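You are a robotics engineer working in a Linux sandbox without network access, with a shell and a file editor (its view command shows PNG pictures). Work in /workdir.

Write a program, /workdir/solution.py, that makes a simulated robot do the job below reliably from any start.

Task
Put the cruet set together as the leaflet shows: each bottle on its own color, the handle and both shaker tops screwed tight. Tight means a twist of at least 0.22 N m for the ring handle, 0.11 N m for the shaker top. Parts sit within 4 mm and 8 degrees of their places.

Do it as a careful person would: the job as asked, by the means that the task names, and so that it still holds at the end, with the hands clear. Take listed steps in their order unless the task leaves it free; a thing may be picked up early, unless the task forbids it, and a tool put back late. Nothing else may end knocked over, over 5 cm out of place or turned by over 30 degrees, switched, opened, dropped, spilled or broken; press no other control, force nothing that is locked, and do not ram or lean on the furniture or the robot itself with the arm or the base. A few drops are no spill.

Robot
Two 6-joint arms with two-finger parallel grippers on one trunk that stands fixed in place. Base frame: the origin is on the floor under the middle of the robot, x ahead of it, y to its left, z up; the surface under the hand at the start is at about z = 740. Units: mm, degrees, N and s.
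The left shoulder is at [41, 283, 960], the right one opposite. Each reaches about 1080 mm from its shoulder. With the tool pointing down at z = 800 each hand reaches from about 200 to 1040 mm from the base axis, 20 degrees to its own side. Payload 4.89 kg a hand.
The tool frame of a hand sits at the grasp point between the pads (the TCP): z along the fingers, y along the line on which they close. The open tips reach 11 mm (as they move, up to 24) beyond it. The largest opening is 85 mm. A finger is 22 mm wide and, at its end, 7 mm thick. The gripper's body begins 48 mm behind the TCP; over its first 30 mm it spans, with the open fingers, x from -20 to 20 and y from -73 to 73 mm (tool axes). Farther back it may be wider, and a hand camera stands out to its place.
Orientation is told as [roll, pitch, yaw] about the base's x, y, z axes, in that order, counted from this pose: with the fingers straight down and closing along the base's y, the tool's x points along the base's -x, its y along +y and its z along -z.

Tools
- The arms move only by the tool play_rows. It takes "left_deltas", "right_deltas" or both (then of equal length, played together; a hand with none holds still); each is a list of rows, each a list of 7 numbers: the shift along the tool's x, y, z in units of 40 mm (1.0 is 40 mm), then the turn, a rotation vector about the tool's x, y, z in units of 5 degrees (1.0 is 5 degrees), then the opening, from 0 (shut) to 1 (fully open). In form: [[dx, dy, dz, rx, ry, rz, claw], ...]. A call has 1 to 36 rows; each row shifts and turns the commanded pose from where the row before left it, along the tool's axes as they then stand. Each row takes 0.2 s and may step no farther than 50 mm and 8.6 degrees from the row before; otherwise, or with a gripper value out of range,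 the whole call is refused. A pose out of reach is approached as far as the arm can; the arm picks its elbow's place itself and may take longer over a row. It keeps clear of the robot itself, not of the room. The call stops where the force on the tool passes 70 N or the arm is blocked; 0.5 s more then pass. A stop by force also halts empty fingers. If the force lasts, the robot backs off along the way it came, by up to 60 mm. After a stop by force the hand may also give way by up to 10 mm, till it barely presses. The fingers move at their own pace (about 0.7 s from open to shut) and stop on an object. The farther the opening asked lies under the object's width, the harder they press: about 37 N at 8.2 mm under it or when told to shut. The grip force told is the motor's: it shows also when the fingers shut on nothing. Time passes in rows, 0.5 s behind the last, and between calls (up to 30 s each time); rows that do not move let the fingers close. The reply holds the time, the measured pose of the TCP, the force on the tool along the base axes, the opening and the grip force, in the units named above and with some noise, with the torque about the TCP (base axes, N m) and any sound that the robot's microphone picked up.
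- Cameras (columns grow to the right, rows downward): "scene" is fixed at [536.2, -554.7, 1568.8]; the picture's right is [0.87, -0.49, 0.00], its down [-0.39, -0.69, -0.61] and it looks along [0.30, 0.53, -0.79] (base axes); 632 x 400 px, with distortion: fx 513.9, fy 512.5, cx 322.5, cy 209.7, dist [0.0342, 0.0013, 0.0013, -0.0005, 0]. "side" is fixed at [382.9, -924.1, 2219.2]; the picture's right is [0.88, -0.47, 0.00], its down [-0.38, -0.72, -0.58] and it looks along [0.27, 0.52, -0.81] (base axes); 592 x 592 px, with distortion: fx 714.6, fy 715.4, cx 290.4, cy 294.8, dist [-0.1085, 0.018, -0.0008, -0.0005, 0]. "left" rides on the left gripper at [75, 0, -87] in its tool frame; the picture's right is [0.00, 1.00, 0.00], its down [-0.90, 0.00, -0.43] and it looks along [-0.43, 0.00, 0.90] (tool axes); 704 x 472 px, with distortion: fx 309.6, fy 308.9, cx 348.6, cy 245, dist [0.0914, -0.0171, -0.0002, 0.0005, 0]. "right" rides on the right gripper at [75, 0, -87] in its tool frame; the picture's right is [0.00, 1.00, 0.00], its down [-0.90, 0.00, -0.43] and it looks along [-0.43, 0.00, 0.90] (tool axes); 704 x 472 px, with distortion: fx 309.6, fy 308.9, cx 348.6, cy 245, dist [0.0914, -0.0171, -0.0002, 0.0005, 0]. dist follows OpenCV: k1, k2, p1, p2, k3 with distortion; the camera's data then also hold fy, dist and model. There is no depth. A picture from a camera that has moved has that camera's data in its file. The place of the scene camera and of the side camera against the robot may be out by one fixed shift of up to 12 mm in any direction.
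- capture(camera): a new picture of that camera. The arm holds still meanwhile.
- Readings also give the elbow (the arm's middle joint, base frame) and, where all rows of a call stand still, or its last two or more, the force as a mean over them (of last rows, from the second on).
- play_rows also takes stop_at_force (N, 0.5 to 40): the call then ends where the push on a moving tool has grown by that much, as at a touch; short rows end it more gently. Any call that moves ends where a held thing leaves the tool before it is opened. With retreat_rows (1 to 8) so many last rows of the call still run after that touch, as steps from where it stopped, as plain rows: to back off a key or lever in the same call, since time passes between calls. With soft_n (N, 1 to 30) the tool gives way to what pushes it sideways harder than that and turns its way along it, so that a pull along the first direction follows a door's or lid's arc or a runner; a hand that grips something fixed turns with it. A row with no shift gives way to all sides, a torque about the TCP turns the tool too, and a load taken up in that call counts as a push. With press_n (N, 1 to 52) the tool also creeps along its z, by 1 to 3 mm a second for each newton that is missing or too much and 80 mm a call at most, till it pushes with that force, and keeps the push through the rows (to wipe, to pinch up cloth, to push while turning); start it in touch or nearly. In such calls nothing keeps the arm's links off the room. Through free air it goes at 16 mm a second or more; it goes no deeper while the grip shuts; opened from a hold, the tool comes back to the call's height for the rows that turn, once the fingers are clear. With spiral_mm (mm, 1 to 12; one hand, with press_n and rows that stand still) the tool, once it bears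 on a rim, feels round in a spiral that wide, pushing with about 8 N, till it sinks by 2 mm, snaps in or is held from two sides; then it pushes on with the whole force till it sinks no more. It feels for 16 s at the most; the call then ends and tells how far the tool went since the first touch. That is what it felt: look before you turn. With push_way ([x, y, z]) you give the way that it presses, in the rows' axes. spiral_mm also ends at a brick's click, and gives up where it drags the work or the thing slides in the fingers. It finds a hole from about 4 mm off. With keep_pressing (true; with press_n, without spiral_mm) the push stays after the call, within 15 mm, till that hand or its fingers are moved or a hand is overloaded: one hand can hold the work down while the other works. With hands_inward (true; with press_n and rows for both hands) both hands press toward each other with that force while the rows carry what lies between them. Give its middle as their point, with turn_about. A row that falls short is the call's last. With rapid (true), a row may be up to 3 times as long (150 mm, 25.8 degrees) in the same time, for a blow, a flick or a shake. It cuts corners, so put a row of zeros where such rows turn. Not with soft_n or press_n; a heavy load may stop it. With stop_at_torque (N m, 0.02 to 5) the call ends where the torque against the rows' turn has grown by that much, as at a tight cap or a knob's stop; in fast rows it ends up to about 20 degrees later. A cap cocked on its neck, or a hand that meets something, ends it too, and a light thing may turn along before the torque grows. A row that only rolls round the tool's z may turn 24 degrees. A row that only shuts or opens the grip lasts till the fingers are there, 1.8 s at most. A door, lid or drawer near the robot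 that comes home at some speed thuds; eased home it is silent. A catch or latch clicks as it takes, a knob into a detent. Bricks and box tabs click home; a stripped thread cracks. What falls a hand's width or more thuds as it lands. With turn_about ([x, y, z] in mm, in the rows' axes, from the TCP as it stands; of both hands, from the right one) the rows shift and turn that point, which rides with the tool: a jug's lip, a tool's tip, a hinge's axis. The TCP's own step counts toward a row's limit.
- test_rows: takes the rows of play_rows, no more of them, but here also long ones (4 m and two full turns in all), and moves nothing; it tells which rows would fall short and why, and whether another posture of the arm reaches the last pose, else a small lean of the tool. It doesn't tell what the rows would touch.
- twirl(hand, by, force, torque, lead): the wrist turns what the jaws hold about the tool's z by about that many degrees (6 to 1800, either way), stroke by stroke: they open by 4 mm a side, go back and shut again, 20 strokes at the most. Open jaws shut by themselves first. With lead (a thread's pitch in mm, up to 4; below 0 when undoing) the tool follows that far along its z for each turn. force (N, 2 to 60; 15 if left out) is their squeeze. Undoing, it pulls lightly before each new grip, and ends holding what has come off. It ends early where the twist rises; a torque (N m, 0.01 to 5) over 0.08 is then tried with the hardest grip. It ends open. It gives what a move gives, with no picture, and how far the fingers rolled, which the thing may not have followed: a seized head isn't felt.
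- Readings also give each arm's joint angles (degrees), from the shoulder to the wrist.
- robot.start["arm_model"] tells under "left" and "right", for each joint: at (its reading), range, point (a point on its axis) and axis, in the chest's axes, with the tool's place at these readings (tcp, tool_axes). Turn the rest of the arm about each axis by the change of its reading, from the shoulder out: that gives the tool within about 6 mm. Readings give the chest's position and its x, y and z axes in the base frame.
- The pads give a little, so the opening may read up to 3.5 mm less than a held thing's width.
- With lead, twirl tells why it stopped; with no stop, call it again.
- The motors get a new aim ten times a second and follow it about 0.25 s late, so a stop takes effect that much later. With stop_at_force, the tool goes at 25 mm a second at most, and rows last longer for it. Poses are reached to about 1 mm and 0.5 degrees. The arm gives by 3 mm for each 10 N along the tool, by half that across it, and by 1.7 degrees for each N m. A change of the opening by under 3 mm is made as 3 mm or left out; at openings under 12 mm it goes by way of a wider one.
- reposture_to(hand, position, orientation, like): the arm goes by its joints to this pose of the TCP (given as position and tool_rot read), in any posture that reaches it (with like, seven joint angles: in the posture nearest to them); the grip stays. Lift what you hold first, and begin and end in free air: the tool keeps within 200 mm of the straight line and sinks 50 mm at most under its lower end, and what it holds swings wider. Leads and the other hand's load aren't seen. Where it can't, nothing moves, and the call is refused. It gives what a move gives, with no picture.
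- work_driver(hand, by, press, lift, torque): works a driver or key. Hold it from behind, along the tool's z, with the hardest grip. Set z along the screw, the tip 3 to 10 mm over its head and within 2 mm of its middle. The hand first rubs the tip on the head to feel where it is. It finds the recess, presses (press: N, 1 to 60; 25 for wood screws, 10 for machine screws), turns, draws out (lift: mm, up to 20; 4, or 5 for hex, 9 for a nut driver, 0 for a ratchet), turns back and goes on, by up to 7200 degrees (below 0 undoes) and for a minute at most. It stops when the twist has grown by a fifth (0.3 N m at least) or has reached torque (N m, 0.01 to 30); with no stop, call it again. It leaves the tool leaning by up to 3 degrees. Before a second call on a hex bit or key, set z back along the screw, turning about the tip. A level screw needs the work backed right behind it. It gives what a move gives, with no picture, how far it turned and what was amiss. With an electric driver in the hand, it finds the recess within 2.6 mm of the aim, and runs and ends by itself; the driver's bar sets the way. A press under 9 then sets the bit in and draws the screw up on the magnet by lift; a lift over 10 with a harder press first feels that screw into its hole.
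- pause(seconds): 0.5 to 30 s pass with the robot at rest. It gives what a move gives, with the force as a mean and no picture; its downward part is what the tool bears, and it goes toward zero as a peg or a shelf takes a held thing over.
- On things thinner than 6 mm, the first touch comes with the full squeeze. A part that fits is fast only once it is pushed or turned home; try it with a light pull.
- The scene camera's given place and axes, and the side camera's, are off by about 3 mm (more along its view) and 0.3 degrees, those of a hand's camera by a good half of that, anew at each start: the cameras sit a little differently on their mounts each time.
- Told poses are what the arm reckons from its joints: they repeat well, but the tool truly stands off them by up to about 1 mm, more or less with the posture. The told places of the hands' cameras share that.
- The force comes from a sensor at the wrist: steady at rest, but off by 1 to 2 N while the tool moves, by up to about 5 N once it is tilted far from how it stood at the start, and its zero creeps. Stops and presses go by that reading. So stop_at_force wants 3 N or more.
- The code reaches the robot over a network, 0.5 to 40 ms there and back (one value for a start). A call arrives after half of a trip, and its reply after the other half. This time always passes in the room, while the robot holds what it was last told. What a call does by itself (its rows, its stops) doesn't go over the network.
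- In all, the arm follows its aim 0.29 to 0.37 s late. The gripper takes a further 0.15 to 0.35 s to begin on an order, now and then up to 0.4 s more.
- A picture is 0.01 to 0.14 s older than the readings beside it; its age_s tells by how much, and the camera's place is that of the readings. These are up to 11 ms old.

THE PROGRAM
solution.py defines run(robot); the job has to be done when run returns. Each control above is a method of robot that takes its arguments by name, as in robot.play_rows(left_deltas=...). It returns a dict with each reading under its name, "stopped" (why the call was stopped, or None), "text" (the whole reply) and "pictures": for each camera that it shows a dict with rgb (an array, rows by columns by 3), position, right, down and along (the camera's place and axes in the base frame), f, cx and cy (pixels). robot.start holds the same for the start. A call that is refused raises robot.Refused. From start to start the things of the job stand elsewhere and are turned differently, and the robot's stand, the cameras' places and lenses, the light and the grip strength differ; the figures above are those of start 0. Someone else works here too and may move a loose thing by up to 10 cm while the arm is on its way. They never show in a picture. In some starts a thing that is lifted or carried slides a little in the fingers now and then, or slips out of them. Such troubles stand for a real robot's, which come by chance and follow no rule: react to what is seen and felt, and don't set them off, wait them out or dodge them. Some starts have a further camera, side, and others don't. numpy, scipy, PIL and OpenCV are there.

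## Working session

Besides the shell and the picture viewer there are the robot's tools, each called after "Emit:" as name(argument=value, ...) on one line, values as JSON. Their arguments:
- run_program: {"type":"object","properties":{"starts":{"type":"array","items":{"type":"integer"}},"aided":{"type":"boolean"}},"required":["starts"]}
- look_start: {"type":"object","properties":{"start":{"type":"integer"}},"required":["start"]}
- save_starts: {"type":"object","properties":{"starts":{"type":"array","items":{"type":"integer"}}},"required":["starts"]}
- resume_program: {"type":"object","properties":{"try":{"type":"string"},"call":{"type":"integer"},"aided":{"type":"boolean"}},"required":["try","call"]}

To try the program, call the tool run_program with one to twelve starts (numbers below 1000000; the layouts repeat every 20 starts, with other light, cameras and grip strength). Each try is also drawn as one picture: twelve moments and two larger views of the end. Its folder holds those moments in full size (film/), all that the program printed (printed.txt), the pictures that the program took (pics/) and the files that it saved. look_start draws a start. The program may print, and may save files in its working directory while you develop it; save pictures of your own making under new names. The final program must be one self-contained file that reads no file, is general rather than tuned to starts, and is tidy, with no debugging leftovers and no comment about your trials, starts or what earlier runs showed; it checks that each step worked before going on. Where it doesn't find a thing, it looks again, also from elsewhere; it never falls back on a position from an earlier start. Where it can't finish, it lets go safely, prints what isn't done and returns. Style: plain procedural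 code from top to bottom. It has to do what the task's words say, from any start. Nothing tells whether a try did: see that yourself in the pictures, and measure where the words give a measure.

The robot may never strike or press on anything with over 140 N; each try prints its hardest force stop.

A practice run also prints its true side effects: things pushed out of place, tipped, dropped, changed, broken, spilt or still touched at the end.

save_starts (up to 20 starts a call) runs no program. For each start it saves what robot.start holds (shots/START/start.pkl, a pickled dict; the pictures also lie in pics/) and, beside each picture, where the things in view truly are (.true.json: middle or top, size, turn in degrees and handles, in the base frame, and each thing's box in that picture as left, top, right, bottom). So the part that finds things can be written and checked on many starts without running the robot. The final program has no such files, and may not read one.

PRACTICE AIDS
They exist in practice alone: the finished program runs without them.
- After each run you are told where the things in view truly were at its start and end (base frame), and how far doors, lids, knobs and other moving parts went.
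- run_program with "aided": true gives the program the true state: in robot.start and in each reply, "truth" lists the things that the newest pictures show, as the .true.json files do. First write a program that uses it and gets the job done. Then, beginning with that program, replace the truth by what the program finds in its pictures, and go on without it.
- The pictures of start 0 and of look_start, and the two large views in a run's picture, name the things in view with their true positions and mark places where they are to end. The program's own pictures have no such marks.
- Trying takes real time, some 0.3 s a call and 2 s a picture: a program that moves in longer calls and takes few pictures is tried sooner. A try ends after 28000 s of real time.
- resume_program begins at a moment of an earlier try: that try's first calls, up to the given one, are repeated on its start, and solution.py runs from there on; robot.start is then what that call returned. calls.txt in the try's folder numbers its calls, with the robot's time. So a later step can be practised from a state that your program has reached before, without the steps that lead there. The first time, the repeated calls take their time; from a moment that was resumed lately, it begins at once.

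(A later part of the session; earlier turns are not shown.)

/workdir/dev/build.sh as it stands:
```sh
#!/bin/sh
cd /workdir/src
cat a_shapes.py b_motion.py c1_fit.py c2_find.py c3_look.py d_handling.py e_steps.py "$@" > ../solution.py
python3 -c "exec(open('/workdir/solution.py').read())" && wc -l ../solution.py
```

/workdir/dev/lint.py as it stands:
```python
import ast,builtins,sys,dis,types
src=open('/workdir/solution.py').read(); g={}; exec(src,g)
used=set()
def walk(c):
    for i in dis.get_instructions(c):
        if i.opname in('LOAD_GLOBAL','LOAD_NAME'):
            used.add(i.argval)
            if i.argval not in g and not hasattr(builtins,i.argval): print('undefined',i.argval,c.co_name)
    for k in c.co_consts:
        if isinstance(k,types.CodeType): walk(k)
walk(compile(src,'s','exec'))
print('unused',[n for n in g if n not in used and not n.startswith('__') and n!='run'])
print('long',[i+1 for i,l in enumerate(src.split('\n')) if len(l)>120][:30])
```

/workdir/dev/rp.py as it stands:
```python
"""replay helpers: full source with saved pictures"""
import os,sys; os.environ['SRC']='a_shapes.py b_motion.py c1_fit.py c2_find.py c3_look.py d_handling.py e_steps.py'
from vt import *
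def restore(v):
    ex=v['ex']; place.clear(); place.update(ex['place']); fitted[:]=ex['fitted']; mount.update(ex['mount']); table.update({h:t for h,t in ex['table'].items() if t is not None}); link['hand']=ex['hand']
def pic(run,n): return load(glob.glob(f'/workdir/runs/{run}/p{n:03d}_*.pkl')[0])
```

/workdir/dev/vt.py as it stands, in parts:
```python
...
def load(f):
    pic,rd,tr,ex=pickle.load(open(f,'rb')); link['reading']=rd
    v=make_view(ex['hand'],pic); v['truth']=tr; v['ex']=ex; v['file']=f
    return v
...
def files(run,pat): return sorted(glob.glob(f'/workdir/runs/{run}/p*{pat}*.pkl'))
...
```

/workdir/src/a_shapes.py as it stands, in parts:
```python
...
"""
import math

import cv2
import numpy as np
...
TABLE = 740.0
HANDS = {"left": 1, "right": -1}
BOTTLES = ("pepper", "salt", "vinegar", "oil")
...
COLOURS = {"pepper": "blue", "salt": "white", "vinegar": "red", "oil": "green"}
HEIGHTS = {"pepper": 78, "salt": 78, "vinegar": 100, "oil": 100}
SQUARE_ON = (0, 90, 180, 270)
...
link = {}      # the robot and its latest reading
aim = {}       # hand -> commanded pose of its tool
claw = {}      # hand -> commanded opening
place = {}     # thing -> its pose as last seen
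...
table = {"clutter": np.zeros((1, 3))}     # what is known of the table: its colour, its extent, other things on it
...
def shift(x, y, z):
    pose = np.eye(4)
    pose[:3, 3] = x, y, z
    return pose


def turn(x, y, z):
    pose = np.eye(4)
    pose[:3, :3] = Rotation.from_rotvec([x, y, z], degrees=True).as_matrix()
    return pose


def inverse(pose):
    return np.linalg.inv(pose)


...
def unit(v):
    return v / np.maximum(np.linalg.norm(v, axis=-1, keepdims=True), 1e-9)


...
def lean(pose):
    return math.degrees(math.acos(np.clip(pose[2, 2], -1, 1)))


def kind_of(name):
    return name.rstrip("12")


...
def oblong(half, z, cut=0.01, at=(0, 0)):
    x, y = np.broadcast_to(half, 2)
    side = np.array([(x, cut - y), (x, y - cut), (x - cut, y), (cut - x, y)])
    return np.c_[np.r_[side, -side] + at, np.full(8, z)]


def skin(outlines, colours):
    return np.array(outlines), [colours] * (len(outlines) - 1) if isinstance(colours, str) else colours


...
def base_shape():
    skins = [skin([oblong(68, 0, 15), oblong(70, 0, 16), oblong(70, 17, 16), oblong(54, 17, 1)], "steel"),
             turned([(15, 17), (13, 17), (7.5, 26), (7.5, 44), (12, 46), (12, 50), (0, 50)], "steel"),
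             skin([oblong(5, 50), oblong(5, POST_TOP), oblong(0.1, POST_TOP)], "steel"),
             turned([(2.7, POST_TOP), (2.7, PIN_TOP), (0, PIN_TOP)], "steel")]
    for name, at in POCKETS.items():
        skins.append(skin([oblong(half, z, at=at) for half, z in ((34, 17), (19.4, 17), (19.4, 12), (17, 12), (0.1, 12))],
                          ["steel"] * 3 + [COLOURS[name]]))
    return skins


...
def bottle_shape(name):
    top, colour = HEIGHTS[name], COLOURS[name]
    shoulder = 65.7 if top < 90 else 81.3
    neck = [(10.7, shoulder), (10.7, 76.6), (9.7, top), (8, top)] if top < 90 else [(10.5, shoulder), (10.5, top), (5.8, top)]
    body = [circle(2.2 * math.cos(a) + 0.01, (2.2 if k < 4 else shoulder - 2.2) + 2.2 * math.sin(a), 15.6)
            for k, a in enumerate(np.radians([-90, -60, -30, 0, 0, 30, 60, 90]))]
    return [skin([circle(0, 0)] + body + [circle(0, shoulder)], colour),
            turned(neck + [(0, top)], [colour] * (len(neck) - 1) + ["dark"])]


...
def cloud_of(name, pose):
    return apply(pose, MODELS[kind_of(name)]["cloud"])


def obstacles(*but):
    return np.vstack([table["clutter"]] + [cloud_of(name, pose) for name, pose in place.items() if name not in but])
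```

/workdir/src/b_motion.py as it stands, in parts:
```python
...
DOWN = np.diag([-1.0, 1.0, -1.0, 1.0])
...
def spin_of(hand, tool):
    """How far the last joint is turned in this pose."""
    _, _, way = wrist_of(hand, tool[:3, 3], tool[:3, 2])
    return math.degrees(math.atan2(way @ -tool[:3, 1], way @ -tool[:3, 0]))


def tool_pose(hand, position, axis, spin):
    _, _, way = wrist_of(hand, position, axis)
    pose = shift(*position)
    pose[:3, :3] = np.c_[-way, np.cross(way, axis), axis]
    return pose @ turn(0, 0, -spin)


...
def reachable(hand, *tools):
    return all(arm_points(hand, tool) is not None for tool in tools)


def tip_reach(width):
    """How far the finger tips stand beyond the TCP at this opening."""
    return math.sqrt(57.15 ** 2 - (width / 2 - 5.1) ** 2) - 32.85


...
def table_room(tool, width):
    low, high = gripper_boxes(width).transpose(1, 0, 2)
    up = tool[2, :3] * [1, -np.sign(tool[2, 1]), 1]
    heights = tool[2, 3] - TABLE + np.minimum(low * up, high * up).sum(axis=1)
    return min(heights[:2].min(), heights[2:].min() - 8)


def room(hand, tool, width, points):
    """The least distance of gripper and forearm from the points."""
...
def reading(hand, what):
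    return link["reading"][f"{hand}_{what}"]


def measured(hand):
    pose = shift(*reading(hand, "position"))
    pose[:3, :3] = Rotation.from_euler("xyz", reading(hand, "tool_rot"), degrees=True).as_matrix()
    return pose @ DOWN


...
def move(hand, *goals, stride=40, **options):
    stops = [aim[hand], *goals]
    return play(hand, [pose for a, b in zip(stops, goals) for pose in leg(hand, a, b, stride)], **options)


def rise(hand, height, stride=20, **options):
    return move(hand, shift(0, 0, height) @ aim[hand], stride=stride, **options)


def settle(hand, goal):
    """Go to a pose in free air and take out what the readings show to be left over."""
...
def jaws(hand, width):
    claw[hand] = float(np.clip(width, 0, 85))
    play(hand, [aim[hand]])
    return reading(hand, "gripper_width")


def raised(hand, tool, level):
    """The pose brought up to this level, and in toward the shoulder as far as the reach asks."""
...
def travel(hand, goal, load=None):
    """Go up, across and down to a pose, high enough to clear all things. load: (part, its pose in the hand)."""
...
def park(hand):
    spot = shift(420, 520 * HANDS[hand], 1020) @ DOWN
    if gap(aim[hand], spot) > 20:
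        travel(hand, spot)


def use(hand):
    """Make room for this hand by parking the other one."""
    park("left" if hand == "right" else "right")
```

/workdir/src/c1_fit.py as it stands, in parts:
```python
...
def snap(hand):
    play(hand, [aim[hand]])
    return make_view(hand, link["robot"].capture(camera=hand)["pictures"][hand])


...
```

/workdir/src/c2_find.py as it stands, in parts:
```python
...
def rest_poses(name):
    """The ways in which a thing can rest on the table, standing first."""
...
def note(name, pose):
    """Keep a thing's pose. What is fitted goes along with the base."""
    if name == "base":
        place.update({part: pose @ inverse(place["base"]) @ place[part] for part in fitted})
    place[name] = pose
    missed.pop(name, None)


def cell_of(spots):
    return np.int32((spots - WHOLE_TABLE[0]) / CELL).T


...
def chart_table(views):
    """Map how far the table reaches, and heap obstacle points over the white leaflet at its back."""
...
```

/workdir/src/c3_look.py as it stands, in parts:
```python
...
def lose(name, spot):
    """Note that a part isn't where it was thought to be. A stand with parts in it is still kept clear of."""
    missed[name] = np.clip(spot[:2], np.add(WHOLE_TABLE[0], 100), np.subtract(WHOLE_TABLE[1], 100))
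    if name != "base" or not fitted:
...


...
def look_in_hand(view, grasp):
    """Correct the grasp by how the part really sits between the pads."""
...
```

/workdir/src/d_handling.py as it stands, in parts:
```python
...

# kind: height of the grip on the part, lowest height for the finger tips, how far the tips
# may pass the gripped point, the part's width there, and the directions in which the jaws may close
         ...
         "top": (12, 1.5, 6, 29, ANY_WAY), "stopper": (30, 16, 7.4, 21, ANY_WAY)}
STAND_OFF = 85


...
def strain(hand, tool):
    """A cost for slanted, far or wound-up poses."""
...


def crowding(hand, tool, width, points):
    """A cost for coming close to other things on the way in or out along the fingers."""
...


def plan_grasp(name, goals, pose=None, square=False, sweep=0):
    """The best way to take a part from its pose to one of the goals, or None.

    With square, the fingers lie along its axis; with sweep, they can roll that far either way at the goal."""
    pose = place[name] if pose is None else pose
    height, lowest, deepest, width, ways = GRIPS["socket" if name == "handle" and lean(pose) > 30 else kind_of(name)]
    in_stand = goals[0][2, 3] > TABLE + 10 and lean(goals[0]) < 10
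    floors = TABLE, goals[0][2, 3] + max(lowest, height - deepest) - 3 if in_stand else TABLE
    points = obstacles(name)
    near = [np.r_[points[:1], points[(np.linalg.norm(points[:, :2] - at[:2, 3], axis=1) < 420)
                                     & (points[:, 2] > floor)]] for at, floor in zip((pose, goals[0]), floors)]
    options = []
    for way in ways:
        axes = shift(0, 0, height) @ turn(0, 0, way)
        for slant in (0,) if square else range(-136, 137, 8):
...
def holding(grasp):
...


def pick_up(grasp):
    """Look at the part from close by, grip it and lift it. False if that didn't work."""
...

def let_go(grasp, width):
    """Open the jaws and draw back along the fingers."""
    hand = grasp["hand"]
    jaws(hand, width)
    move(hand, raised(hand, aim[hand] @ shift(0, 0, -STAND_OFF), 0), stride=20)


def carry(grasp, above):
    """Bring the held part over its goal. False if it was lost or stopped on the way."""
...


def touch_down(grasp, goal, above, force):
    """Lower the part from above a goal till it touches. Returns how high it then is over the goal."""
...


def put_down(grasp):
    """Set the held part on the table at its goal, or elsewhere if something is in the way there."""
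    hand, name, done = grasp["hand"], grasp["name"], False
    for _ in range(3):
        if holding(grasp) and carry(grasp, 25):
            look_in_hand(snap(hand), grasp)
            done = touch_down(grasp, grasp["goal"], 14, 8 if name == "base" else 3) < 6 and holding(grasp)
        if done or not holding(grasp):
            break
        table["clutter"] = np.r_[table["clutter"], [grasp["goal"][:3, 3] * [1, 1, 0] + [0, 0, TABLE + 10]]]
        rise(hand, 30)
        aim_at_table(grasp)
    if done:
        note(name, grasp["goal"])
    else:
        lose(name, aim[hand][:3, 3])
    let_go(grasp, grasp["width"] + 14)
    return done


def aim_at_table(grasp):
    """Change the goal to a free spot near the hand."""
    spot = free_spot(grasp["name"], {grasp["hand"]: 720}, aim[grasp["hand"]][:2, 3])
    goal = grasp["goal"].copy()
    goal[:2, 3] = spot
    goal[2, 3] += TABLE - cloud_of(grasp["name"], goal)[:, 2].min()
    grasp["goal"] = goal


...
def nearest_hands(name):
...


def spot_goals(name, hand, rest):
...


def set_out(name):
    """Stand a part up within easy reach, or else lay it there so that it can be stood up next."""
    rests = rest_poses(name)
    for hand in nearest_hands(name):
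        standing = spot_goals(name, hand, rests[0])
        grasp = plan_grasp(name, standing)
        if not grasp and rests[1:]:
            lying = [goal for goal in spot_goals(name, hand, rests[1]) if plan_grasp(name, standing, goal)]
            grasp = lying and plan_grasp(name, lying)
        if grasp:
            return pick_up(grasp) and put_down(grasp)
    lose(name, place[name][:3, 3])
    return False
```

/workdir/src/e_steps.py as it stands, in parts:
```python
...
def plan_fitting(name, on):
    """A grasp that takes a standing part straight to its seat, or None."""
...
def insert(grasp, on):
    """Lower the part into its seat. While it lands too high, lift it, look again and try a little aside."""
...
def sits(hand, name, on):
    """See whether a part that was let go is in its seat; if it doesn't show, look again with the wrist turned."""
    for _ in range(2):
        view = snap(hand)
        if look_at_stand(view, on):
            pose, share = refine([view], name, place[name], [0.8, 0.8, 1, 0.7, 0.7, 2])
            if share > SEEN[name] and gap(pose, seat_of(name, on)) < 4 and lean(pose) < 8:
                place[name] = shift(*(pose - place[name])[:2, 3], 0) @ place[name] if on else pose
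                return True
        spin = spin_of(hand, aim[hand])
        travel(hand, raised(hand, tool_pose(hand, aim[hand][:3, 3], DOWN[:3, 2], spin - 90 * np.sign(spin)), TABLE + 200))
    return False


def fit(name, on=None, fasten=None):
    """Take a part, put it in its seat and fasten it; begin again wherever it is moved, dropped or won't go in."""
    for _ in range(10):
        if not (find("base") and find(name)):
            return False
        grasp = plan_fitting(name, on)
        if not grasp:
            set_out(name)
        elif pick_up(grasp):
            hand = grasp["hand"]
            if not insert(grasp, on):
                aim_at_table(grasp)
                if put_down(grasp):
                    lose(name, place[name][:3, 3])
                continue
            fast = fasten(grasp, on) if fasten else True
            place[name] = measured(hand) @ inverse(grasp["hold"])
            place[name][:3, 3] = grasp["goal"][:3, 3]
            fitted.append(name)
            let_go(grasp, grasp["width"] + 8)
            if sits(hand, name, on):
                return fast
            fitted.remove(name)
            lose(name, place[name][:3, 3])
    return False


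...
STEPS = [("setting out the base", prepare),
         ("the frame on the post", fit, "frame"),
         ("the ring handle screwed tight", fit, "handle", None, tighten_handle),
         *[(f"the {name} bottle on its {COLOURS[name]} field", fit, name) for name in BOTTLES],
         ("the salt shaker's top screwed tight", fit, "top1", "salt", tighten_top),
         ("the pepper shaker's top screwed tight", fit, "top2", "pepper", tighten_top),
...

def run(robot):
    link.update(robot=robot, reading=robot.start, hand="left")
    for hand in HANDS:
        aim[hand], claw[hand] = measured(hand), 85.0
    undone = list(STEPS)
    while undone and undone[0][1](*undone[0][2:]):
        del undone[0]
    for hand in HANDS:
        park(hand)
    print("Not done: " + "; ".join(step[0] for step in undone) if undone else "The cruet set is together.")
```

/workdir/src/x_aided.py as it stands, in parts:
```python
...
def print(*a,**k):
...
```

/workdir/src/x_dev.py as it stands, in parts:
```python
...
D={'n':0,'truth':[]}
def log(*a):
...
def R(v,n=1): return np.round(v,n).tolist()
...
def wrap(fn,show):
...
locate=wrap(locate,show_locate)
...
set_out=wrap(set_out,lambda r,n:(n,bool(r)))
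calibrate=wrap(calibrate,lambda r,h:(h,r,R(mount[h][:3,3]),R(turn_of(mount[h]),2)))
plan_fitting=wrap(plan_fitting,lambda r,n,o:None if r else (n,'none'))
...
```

View /workdir/start0/pics/000_scene.png

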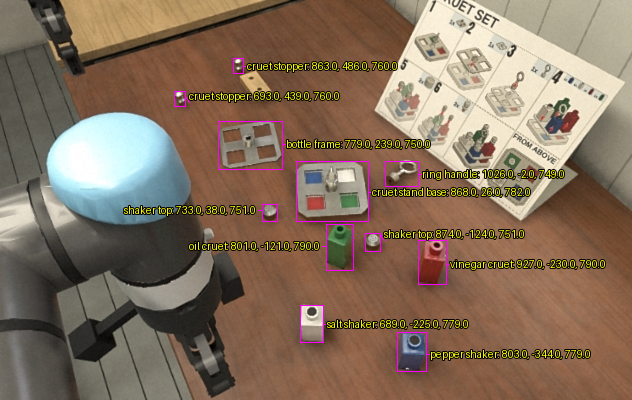

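```bash
cd /workdir; mkdir -p bak; cp -r src bak/src_018; python3 - <<'EOF'
import re
p='src/d_handling.py'; s=open(p).read()
old=s[s.index("# kind: height of the grip"):s.index("STAND_OFF = 85")]
new='''# A grip: its height on the part, the lowest height for the finger tips, how far the tips may pass the gripped
# point, the part's width there, and the directions in which the jaws may close. A part is fitted by its first grip.
ANY_WAY = range(0, 360, 15)
LOW_GRIPS = [(34, 1.5, 13, 36, SQUARE_ON), (14, 1.5, 13, 36, SQUARE_ON)]
GRIPS = {"base": [(61, 51.5, 9.5, 10.2, SQUARE_ON)],
         "frame": [(14, 5.5, 8.5, 25, ANY_WAY)],
         "handle": [(70, 50, 20, 8, (0, 180)), (11, 1.5, 9, 24, ANY_WAY)],
         **dict.fromkeys(("pepper", "salt"), [(57, 46, 11, 36, SQUARE_ON)] + LOW_GRIPS),
         **dict.fromkeys(("vinegar", "oil"), [(69, 56, 13, 36, SQUARE_ON)] + LOW_GRIPS),
         "top": [(12, 1.5, 6, 29, ANY_WAY)],
         "stopper": [(30, 16, 7.4, 21, ANY_WAY)]}
'''
s=s.replace(old,new)
s=s.replace('''def plan_grasp(name, goals, pose=None, square=False, sweep=0):''','''def plan_grasp(name, goals, pose=None, grip=None, square=False, sweep=0):''')
s=s.replace('''    height, lowest, deepest, width, ways = GRIPS["socket" if name == "handle" and lean(pose) > 30 else kind_of(name)]
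''','''    height, lowest, deepest, width, ways = grip or GRIPS[kind_of(name)][name == "handle" and lean(pose) > 30]
''')
old=s[s.index("def set_out(name):"):]
new='''def plan_setting_out(name):
    """A grasp that stands a part up within easy reach, or else lays it there so that it can be stood up next."""
    rests = rest_poses(name)
    for grip in GRIPS[name] if name in BOTTLES else [None]:
        for hand in nearest_hands(name):
            standing = spot_goals(name, hand, rests[0])
            grasp = plan_grasp(name, standing, grip=grip)
            if not grasp and rests[1:]:
                lying = [goal for goal in spot_goals(name, hand, rests[1]) if plan_grasp(name, standing, goal)]
                grasp = lying and plan_grasp(name, lying, grip=grip)
            if grasp:
                return grasp
    return None


def plan_push(name):
    """A hand, its tool's pose just behind a part, and the shift by which it pushes the part toward more room."""
    points, cloud = obstacles(name), cloud_of(name, place[name])
    tree, middle, headings = cKDTree(points[:, :2]), cloud.mean(axis=0), []
    for yaw in range(0, 360, 10):
        way = turn(0, 0, yaw)[:3, 0]
        spaces = [tree.query((cloud + length * way)[:, :2])[0].min() for length in np.linspace(0, PUSH, 6)]
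        column, row = cell_of((middle + PUSH * way)[:2])
        if min(spaces) > min(spaces[0], 6) - 2 and table["margin"][row, column] > 80:
            in_line = np.linalg.norm(np.cross(cloud - middle, way)[:, 2:], axis=1) < 10
            headings.append((spaces[-1], yaw, way, ((cloud[in_line] - middle) @ way).min()))
    for _, yaw, way, back in sorted(headings, key=lambda heading: -heading[0]):
        options = []
        for hand, backward, sideways, spin in product(HANDS, (0, 20, 40), (0, -20, 20, -40, 40), (0, 180)):
            tool = turn(0, 0, yaw) @ turn(sideways, -backward, 0) @ DOWN @ turn(0, 0, spin)
            tool[:3, 3] = middle + (back - 17) * way - tip_reach(0) * tool[:3, 2]
            tool[2, 3] += 3 - table_room(tool, 0)
            path = [shift(*length * way) @ tool for length in np.linspace(0, PUSH + 6, 4)]
            if reachable(hand, *path, *(pose @ shift(0, 0, -STAND_OFF) for pose in path)):
                if room(hand, tool, 0, cloud) > 3:
                    cost = strain(hand, tool) + max(crowding(hand, pose, 0, points) for pose in path)
                    options.append((cost, hand, tool, (PUSH + 6) * way))
        best = min(options, key=lambda option: option[0], default=[math.inf])
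        if best[0] < math.inf:
            return best[1:]
    return None


def push_clear(name):
    """With the shut finger tips, push a part away from what keeps the fingers from getting round it."""
    plan, spot = plan_push(name), place[name][:3, 3]
    if plan:
        hand, tool, way = plan
        use(hand)
        link["hand"], claw[hand], spot = hand, 0.0, spot + way
        travel(hand, tool @ shift(0, 0, -STAND_OFF))
        settle(hand, tool @ shift(0, 0, 30 - STAND_OFF))
        if not move(hand, tool, stride=10, stop_at_force=8):
            move(hand, shift(*way) @ tool, stride=5, stop_at_force=8)
        move(hand, shift(*-0.08 * way) @ aim[hand] @ shift(0, 0, -STAND_OFF), stride=15)
    lose(name, spot)
    return plan is not None


def set_out(name):
    """Bring a part a step nearer to standing free and within easy reach. False if there is no way to."""
    grasp = plan_setting_out(name)
    if grasp and pick_up(grasp):
        put_down(grasp)
    return bool(grasp) or push_clear(name)
'''
s=s.replace(old,new)
s=s.replace("STAND_OFF = 85\n","STAND_OFF, PUSH = 85, 60\n")
old=s[s.index("def put_down(grasp):"):s.index("def aim_at_table")]
new='''def put_down(grasp):
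    """Set the held part on the table at its goal, or elsewhere if something is in the way there."""
    hand, name, done = grasp["hand"], grasp["name"], False
    for attempt in range(3):
        if attempt:
            table["clutter"] = np.r_[table["clutter"], [[*grasp["goal"][:2, 3], TABLE + 10]]]
            rise(hand, 30)
            aim_at_table(grasp)
        if holding(grasp) and carry(grasp, 25):
            look_in_hand(snap(hand), grasp)
            done = touch_down(grasp, grasp["goal"], 14, 8 if name == "base" else 3) < 6 and holding(grasp)
        if done or not holding(grasp):
            break
    if done:
        note(name, grasp["goal"])
    else:
        lose(name, aim[hand][:3, 3])
    let_go(grasp, grasp["width"] + 14)
    return done


'''
s=s.replace(old,new)
open(p,'w').write(s)
p='src/a_shapes.py'; s=open(p).read()
s=s.replace("import math\n","import math\nfrom itertools import product\n")
open(p,'w').write(s)
EOF
cat > /tmp/s9.py <<'EOF'
import sys; sys.path.insert(0,'/workdir/dev')
from rp import *
import vt
vs=[pic('018_start21',n) for n in range(1,9)]; restore(pic('018_start21',9)); chart_table(vs)
vs=[pic('018_start21',n) for n in (28,29,30)]; restore(vs[0])
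P=locate(vs,(np.array([480,-236]),np.array([840,124])),'pepper'); note('pepper',P); print(P)
t=time.time(); g=plan_setting_out('pepper'); print(time.time()-t, g and (g['hand'],g['cost'],g['axes'][2,3],lean(g['goal']),lean(P@g['hold'])))
t=time.time(); g=plan_push('pepper'); print(time.time()-t, g)
EOF
OMP_NUM_THREADS=1 python3 /tmp/s9.py
```

```text
[[ -0.99   0.    -0.15 698.27]
 [ -0.15  -0.     0.99 -48.79]
 [  0.     1.     0.   758.  ]
 [  0.     0.     0.     1.  ]]
15.84019923210144 ('left', np.float64(7.1707498944466606), np.float64(34.0), 89.99999999999999, 177.99999999999986)
2.676388740539551 ('right', array([[ -0.98,   0.13,   0.11, 651.79],
       [  0.17,   0.75,   0.63, -20.01],
       [  0.  ,   0.64,  -0.77, 765.94],
       [  0.  ,   0.  ,   0.  ,   1.  ]]), array([ 65.  , -11.46,   0.  ]))
```

```bash
cd /workdir; cat > /tmp/mc.py <<'EOF'
import sys; sys.path.insert(0,'/workdir/dev')
from rp import *
import vt
run=sys.argv[1]; rng=np.random.default_rng(int(sys.argv[2]))
vs=[pic(run,n) for n in range(1,9)]; restore(pic(run,9)); chart_table(vs)
takes=[load(f) for f in files(run,'take_aim')]
for it in range(int(sys.argv[3])):
    v=takes[rng.integers(1,len(takes))]; restore(v); name=v['ex']['extra']['name']; place.pop(name,None)
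    rests=rest_poses(name); rest=rests[rng.integers(len(rests))] if rng.random()<.5 else rests[min(1,len(rests)-1)]
    if name=='handle': rest=rests[1]
    pts=obstacles(name); tree=cKDTree(pts[:,:2])
    others=[n for n in place if n not in fitted]
    while True:
        o='base' if rng.random()<.6 else others[rng.integers(len(others))]
        P=shift(*(place[o][:2,3]+rng.uniform(-170,170,2)),TABLE)@turn(0,0,rng.uniform(0,360))@rest
        c=cloud_of(name,P); d=tree.query(c[:,:2])[0].min()
        col,row=cell_of(c.mean(0)[:2])
        if 2<d<25 and np.linalg.norm(c.mean(0)[:2]-place['base'][:2,3])>80 and table['margin'][row,col]>40: break
    place[name]=P; t=time.time()
    on={'top1':'salt','top2':'pepper','stopper1':'oil','stopper2':'vinegar'}.get(name)
    r='fit' if plan_fitting(name,on) else 'grasp' if plan_setting_out(name) else 'push' if plan_push(name) else 'NONE'
    print(name,round(lean(P)),o,f'd={d:.0f}',P[:2,3].round(),r,f'{time.time()-t:.0f}s',flush=True)
    if r=='NONE': pickle.dump((name,dict(place),list(fitted)),open(f'/tmp/none_{run}_{it}.pkl','wb'))
EOF
export OMP_NUM_THREADS=1; (timeout 560 python3 /tmp/mc.py 018_start23 1 60 > /tmp/mc1.txt 2>&1 &) ; timeout 560 python3 /tmp/mc.py 018_start24 2 60 > /tmp/mc2.txt 2>&1; sleep 5; cat /tmp/mc1.txt /tmp/mc2.txt | awk '{print $1,$2,$(NF-1)}' | sed 's/[12] / /' | sort | uniq -c; grep -h -e NONE -e push -e Error /tmp/mc?.txt
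```

```text
      3 frame 0 fit
      5 handle 97 grasp
      3 handle 97 push
      1 oil 0 fit
      4 oil 90 grasp
      4 pepper 0 fit
      1 pepper 90 grasp
      1 salt 0 fit
      3 salt 90 grasp
      3 stopper 0 fit
      1 stopper 0 grasp
     13 stopper 90 grasp
      3 stopper 90 push
      1 top 0 fit
      3 top 180 push
      4 top 90 grasp
      3 top 90 push
      2 vinegar 0 fit
      4 vinegar 90 grasp
top1 180 base d=2 [775.   2.] push 77s
top2 90 base d=7 [598.  42.] push 73s
handle 97 base d=12 [751. -80.] push 23s
stopper2 90 base d=9 [780.  92.] push 62s
stopper1 90 base d=3 [792. -41.] push 67s
stopper2 90 base d=4 [763. 108.] push 64s
top1 90 base d=4 [553. 251.] push 52s
top1 90 base d=6 [558.  58.] push 70s
handle 97 base d=4 [625.  54.] push 43s
top2 180 base d=9 [674. 187.] push 69s
handle 97 holder d=7 [875. 371.] push 32s
top2 180 stopper2 d=22 [691.  16.] push 57s
```

```bash
cd /workdir; python3 - <<'EOF'
p='src/d_handling.py'; s=open(p).read()
s=s.replace('''    rests = rest_poses(name)
    for grip in GRIPS[name]''','''    rests, rolls = rest_poses(name), range(0, 360, 30) if lean(place[name]) > 120 else [0]
    for grip in GRIPS[name]''')
s=s.replace('''                lying = [goal for goal in spot_goals(name, hand, rests[1]) if plan_grasp(name, standing, goal)]
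''','''                lying = [goal @ turn(0, 0, roll) for goal in spot_goals(name, hand, rests[1])
                         if plan_grasp(name, standing, goal) for roll in rolls]
''')
open(p,'w').write(s)
p='src/e_steps.py'; s=open(p).read()
s=s.replace('''        if not grasp:
            set_out(name)
        elif pick_up(grasp):
''','''        if not grasp and not set_out(name):
            return False
        if grasp and pick_up(grasp):
''')
s=s.replace('''    for _ in range(10):
        if not (find''','''    for _ in range(14):
        if not (find''')
old=s[s.index("def run(robot):"):]
new='''def clear_away(hand):
    """Lower what the hand still holds till it rests, let go of it and park the hand."""
    aim[hand] = measured(hand)
    width = reading(hand, "gripper_width")
    if claw[hand] == 0 and width > 3:
        rise(hand, TABLE - aim[hand][2, 3], stride=10, stop_at_force=5)
        let_go(hand, width + 10)
    park(hand)


def run(robot):
    link.update(robot=robot, reading=robot.start, hand="left")
    for hand in HANDS:
        aim[hand], claw[hand] = measured(hand), 85.0
    undone = list(STEPS)
    try:
        while undone and undone[0][1](*undone[0][2:]):
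            del undone[0]
    except robot.Refused as refusal:
        print("The robot refused a call:", refusal)
    for hand in HANDS:
        clear_away(hand)
    print("Not done: " + "; ".join(step[0] for step in undone) if undone else "The cruet set is together.")
'''
s=s.replace(old,new)
s=s.replace('let_go(grasp, grasp["width"] + 8)','let_go(hand, grasp["width"] + 8)')
s=s.replace('''        spin = spin_of(hand, aim[hand])
        travel(hand, raised(hand, tool_pose(hand, aim[hand][:3, 3], DOWN[:3, 2], spin - 90 * np.sign(spin)), TABLE + 200))
''','''        spin = spin_of(hand, aim[hand])
        tool = tool_pose(hand, aim[hand][:3, 3], DOWN[:3, 2], spin - 90 * np.sign(spin))
        travel(hand, raised(hand, tool, TABLE + 200))
''')
open(p,'w').write(s)
p='src/d_handling.py'; s=open(p).read()
s=s.replace('''def let_go(grasp, width):
    """Open the jaws and draw back along the fingers."""
    hand = grasp["hand"]
''','''def let_go(hand, width):
    """Open the jaws and draw back along the fingers."""
''')
s=s.replace('let_go(grasp, grasp','let_go(hand, grasp')
open(p,'w').write(s)
p='src/a_shapes.py'; s=open(p).read()
s=s.replace('''        skins.append(skin([oblong(half, z, at=at) for half, z in ((34, 17), (19.4, 17), (19.4, 12), (17, 12), (0.1, 12))],
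                          ["steel"] * 3 + [COLOURS[name]]))
''','''        pocket = [oblong(half, z, at=at) for half, z in ((34, 17), (19.4, 17), (19.4, 12), (17, 12), (0.1, 12))]
        skins.append(skin(pocket, ["steel"] * 3 + [COLOURS[name]]))
''')
s=s.replace('''    top, colour = HEIGHTS[name], COLOURS[name]
    shoulder = 65.7 if top < 90 else 81.3
    neck = [(10.7, shoulder), (10.7, 76.6), (9.7, top), (8, top)] if top < 90 else [(10.5, shoulder), (10.5, top), (5.8, top)]
''','''    top, colour = HEIGHTS[name], COLOURS[name]
    neck = [(10.7, 65.7), (10.7, 76.6), (9.7, top), (8, top)] if top < 90 else [(10.5, 81.3), (10.5, top), (5.8, top)]
    shoulder = neck[0][1]
''')
open(p,'w').write(s)
p='src/x_dev.py'; s=open(p).read()
s=s.replace("calibrate=wrap(calibrate","push_clear=wrap(push_clear,lambda r,n:(n,bool(r)))\ncalibrate=wrap(calibrate")
open(p,'w').write(s)
open('src/x_drop.py','w').write('''

# dev only: drop some parts on purpose, to exercise the recoveries
_carry=carry
def carry(grasp,above):
    name,hand=grasp['name'],grasp['hand']
    if 'rng' not in D:
        D['rng']=np.random.default_rng(int(abs(sum(link['robot'].start['left_position']))*10+link['robot'].start['pictures']['left']['rgb'].sum()%1000))
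        D['drops']=[str(D['rng'].choice(c)) for c in (['top1','top2'],['stopper1','stopper2'],list(BOTTLES)+['handle','frame'])]
        log('DROPS',D['drops'])
    if name in D['drops'] and above>30:
        D['drops'].remove(name); rng=D['rng']
        b=place['base'][:3,3]; p=aim[hand][:3,3]; d=np.linalg.norm((p-b)[:2])
        want=min(d,rng.uniform(105,190)+(60 if name=='frame' else 0))
        g=aim[hand].copy(); g[:2,3]=b[:2]+unit((p-b)[:2])*want; g[2,3]=TABLE+rng.uniform(170,200)
        g2=g@turn(*rng.normal(size=2)*14,0)
        travel(hand,raised(hand,g2,0),(name,inverse(grasp['hold'])))
        log('DROP',name,R(g[:3,3],0),round(want))
        jaws(hand,grasp['width']+10); jaws(hand,0)
        return False
    return _carry(grasp,above)
''')
EOF
dev/build.sh; python3 dev/lint.py; dev/build.sh x_dev.py x_drop.py
cat > /tmp/s10.py <<'EOF'
import sys; sys.path.insert(0,'/workdir/dev')
from rp import *
run='018_start24'
vs=[pic(run,n) for n in range(1,9)]; restore(pic(run,9)); chart_table(vs)
v=[v for v in map(load,files(run,'take_aim')) if v['ex']['extra']['name']=='top2'][0]; restore(v)
for xy in ((691,16),(800,-200),(600,-300),(950,300)):
  for yaw in (0,100):
    place['top2']=shift(*xy,TABLE)@turn(0,0,yaw)@rest_poses('top')[2]
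    t=time.time(); g=plan_setting_out('top2'); print(xy,round(time.time()-t), g and (g['hand'],round(g['cost'],1),lean(g['goal']),lean(place['top2']@g['hold']),g['goal'][:3,3]))
EOF
OMP_NUM_THREADS=1 python3 /tmp/s10.py
```

```text
1348 ../solution.py
unused []
long []
1434 ../solution.py
(691, 16) 23 ('right', np.float64(18.8), 89.99999999999999, 136.00000000000003, array([620. , -30. , 754.5]))
(691, 16) 24 ('right', np.float64(18.8), 89.99999999999999, 136.0, array([620. , -30. , 754.5]))
(800, -200) 22 ('right', np.float64(18.6), 89.99999999999999, 136.0, array([620. , -30. , 754.5]))
(800, -200) 24 ('right', np.float64(18.6), 89.99999999999999, 136.0, array([620. , -30. , 754.5]))
(600, -300) 17 ('right', np.float64(17.3), 89.99999999999999, 136.0, array([ 540. , -110. ,  754.5]))
(600, -300) 18 ('right', np.float64(17.2), 89.99999999999999, 136.0, array([ 540. , -110. ,  754.5]))
(950, 300) 16 ('left', np.float64(20.4), 89.99999999999999, 136.0, array([770. , 300. , 754.5]))
(950, 300) 16 ('left', np.float64(20.5), 89.99999999999999, 136.0, array([770. , 300. , 754.5]))
```

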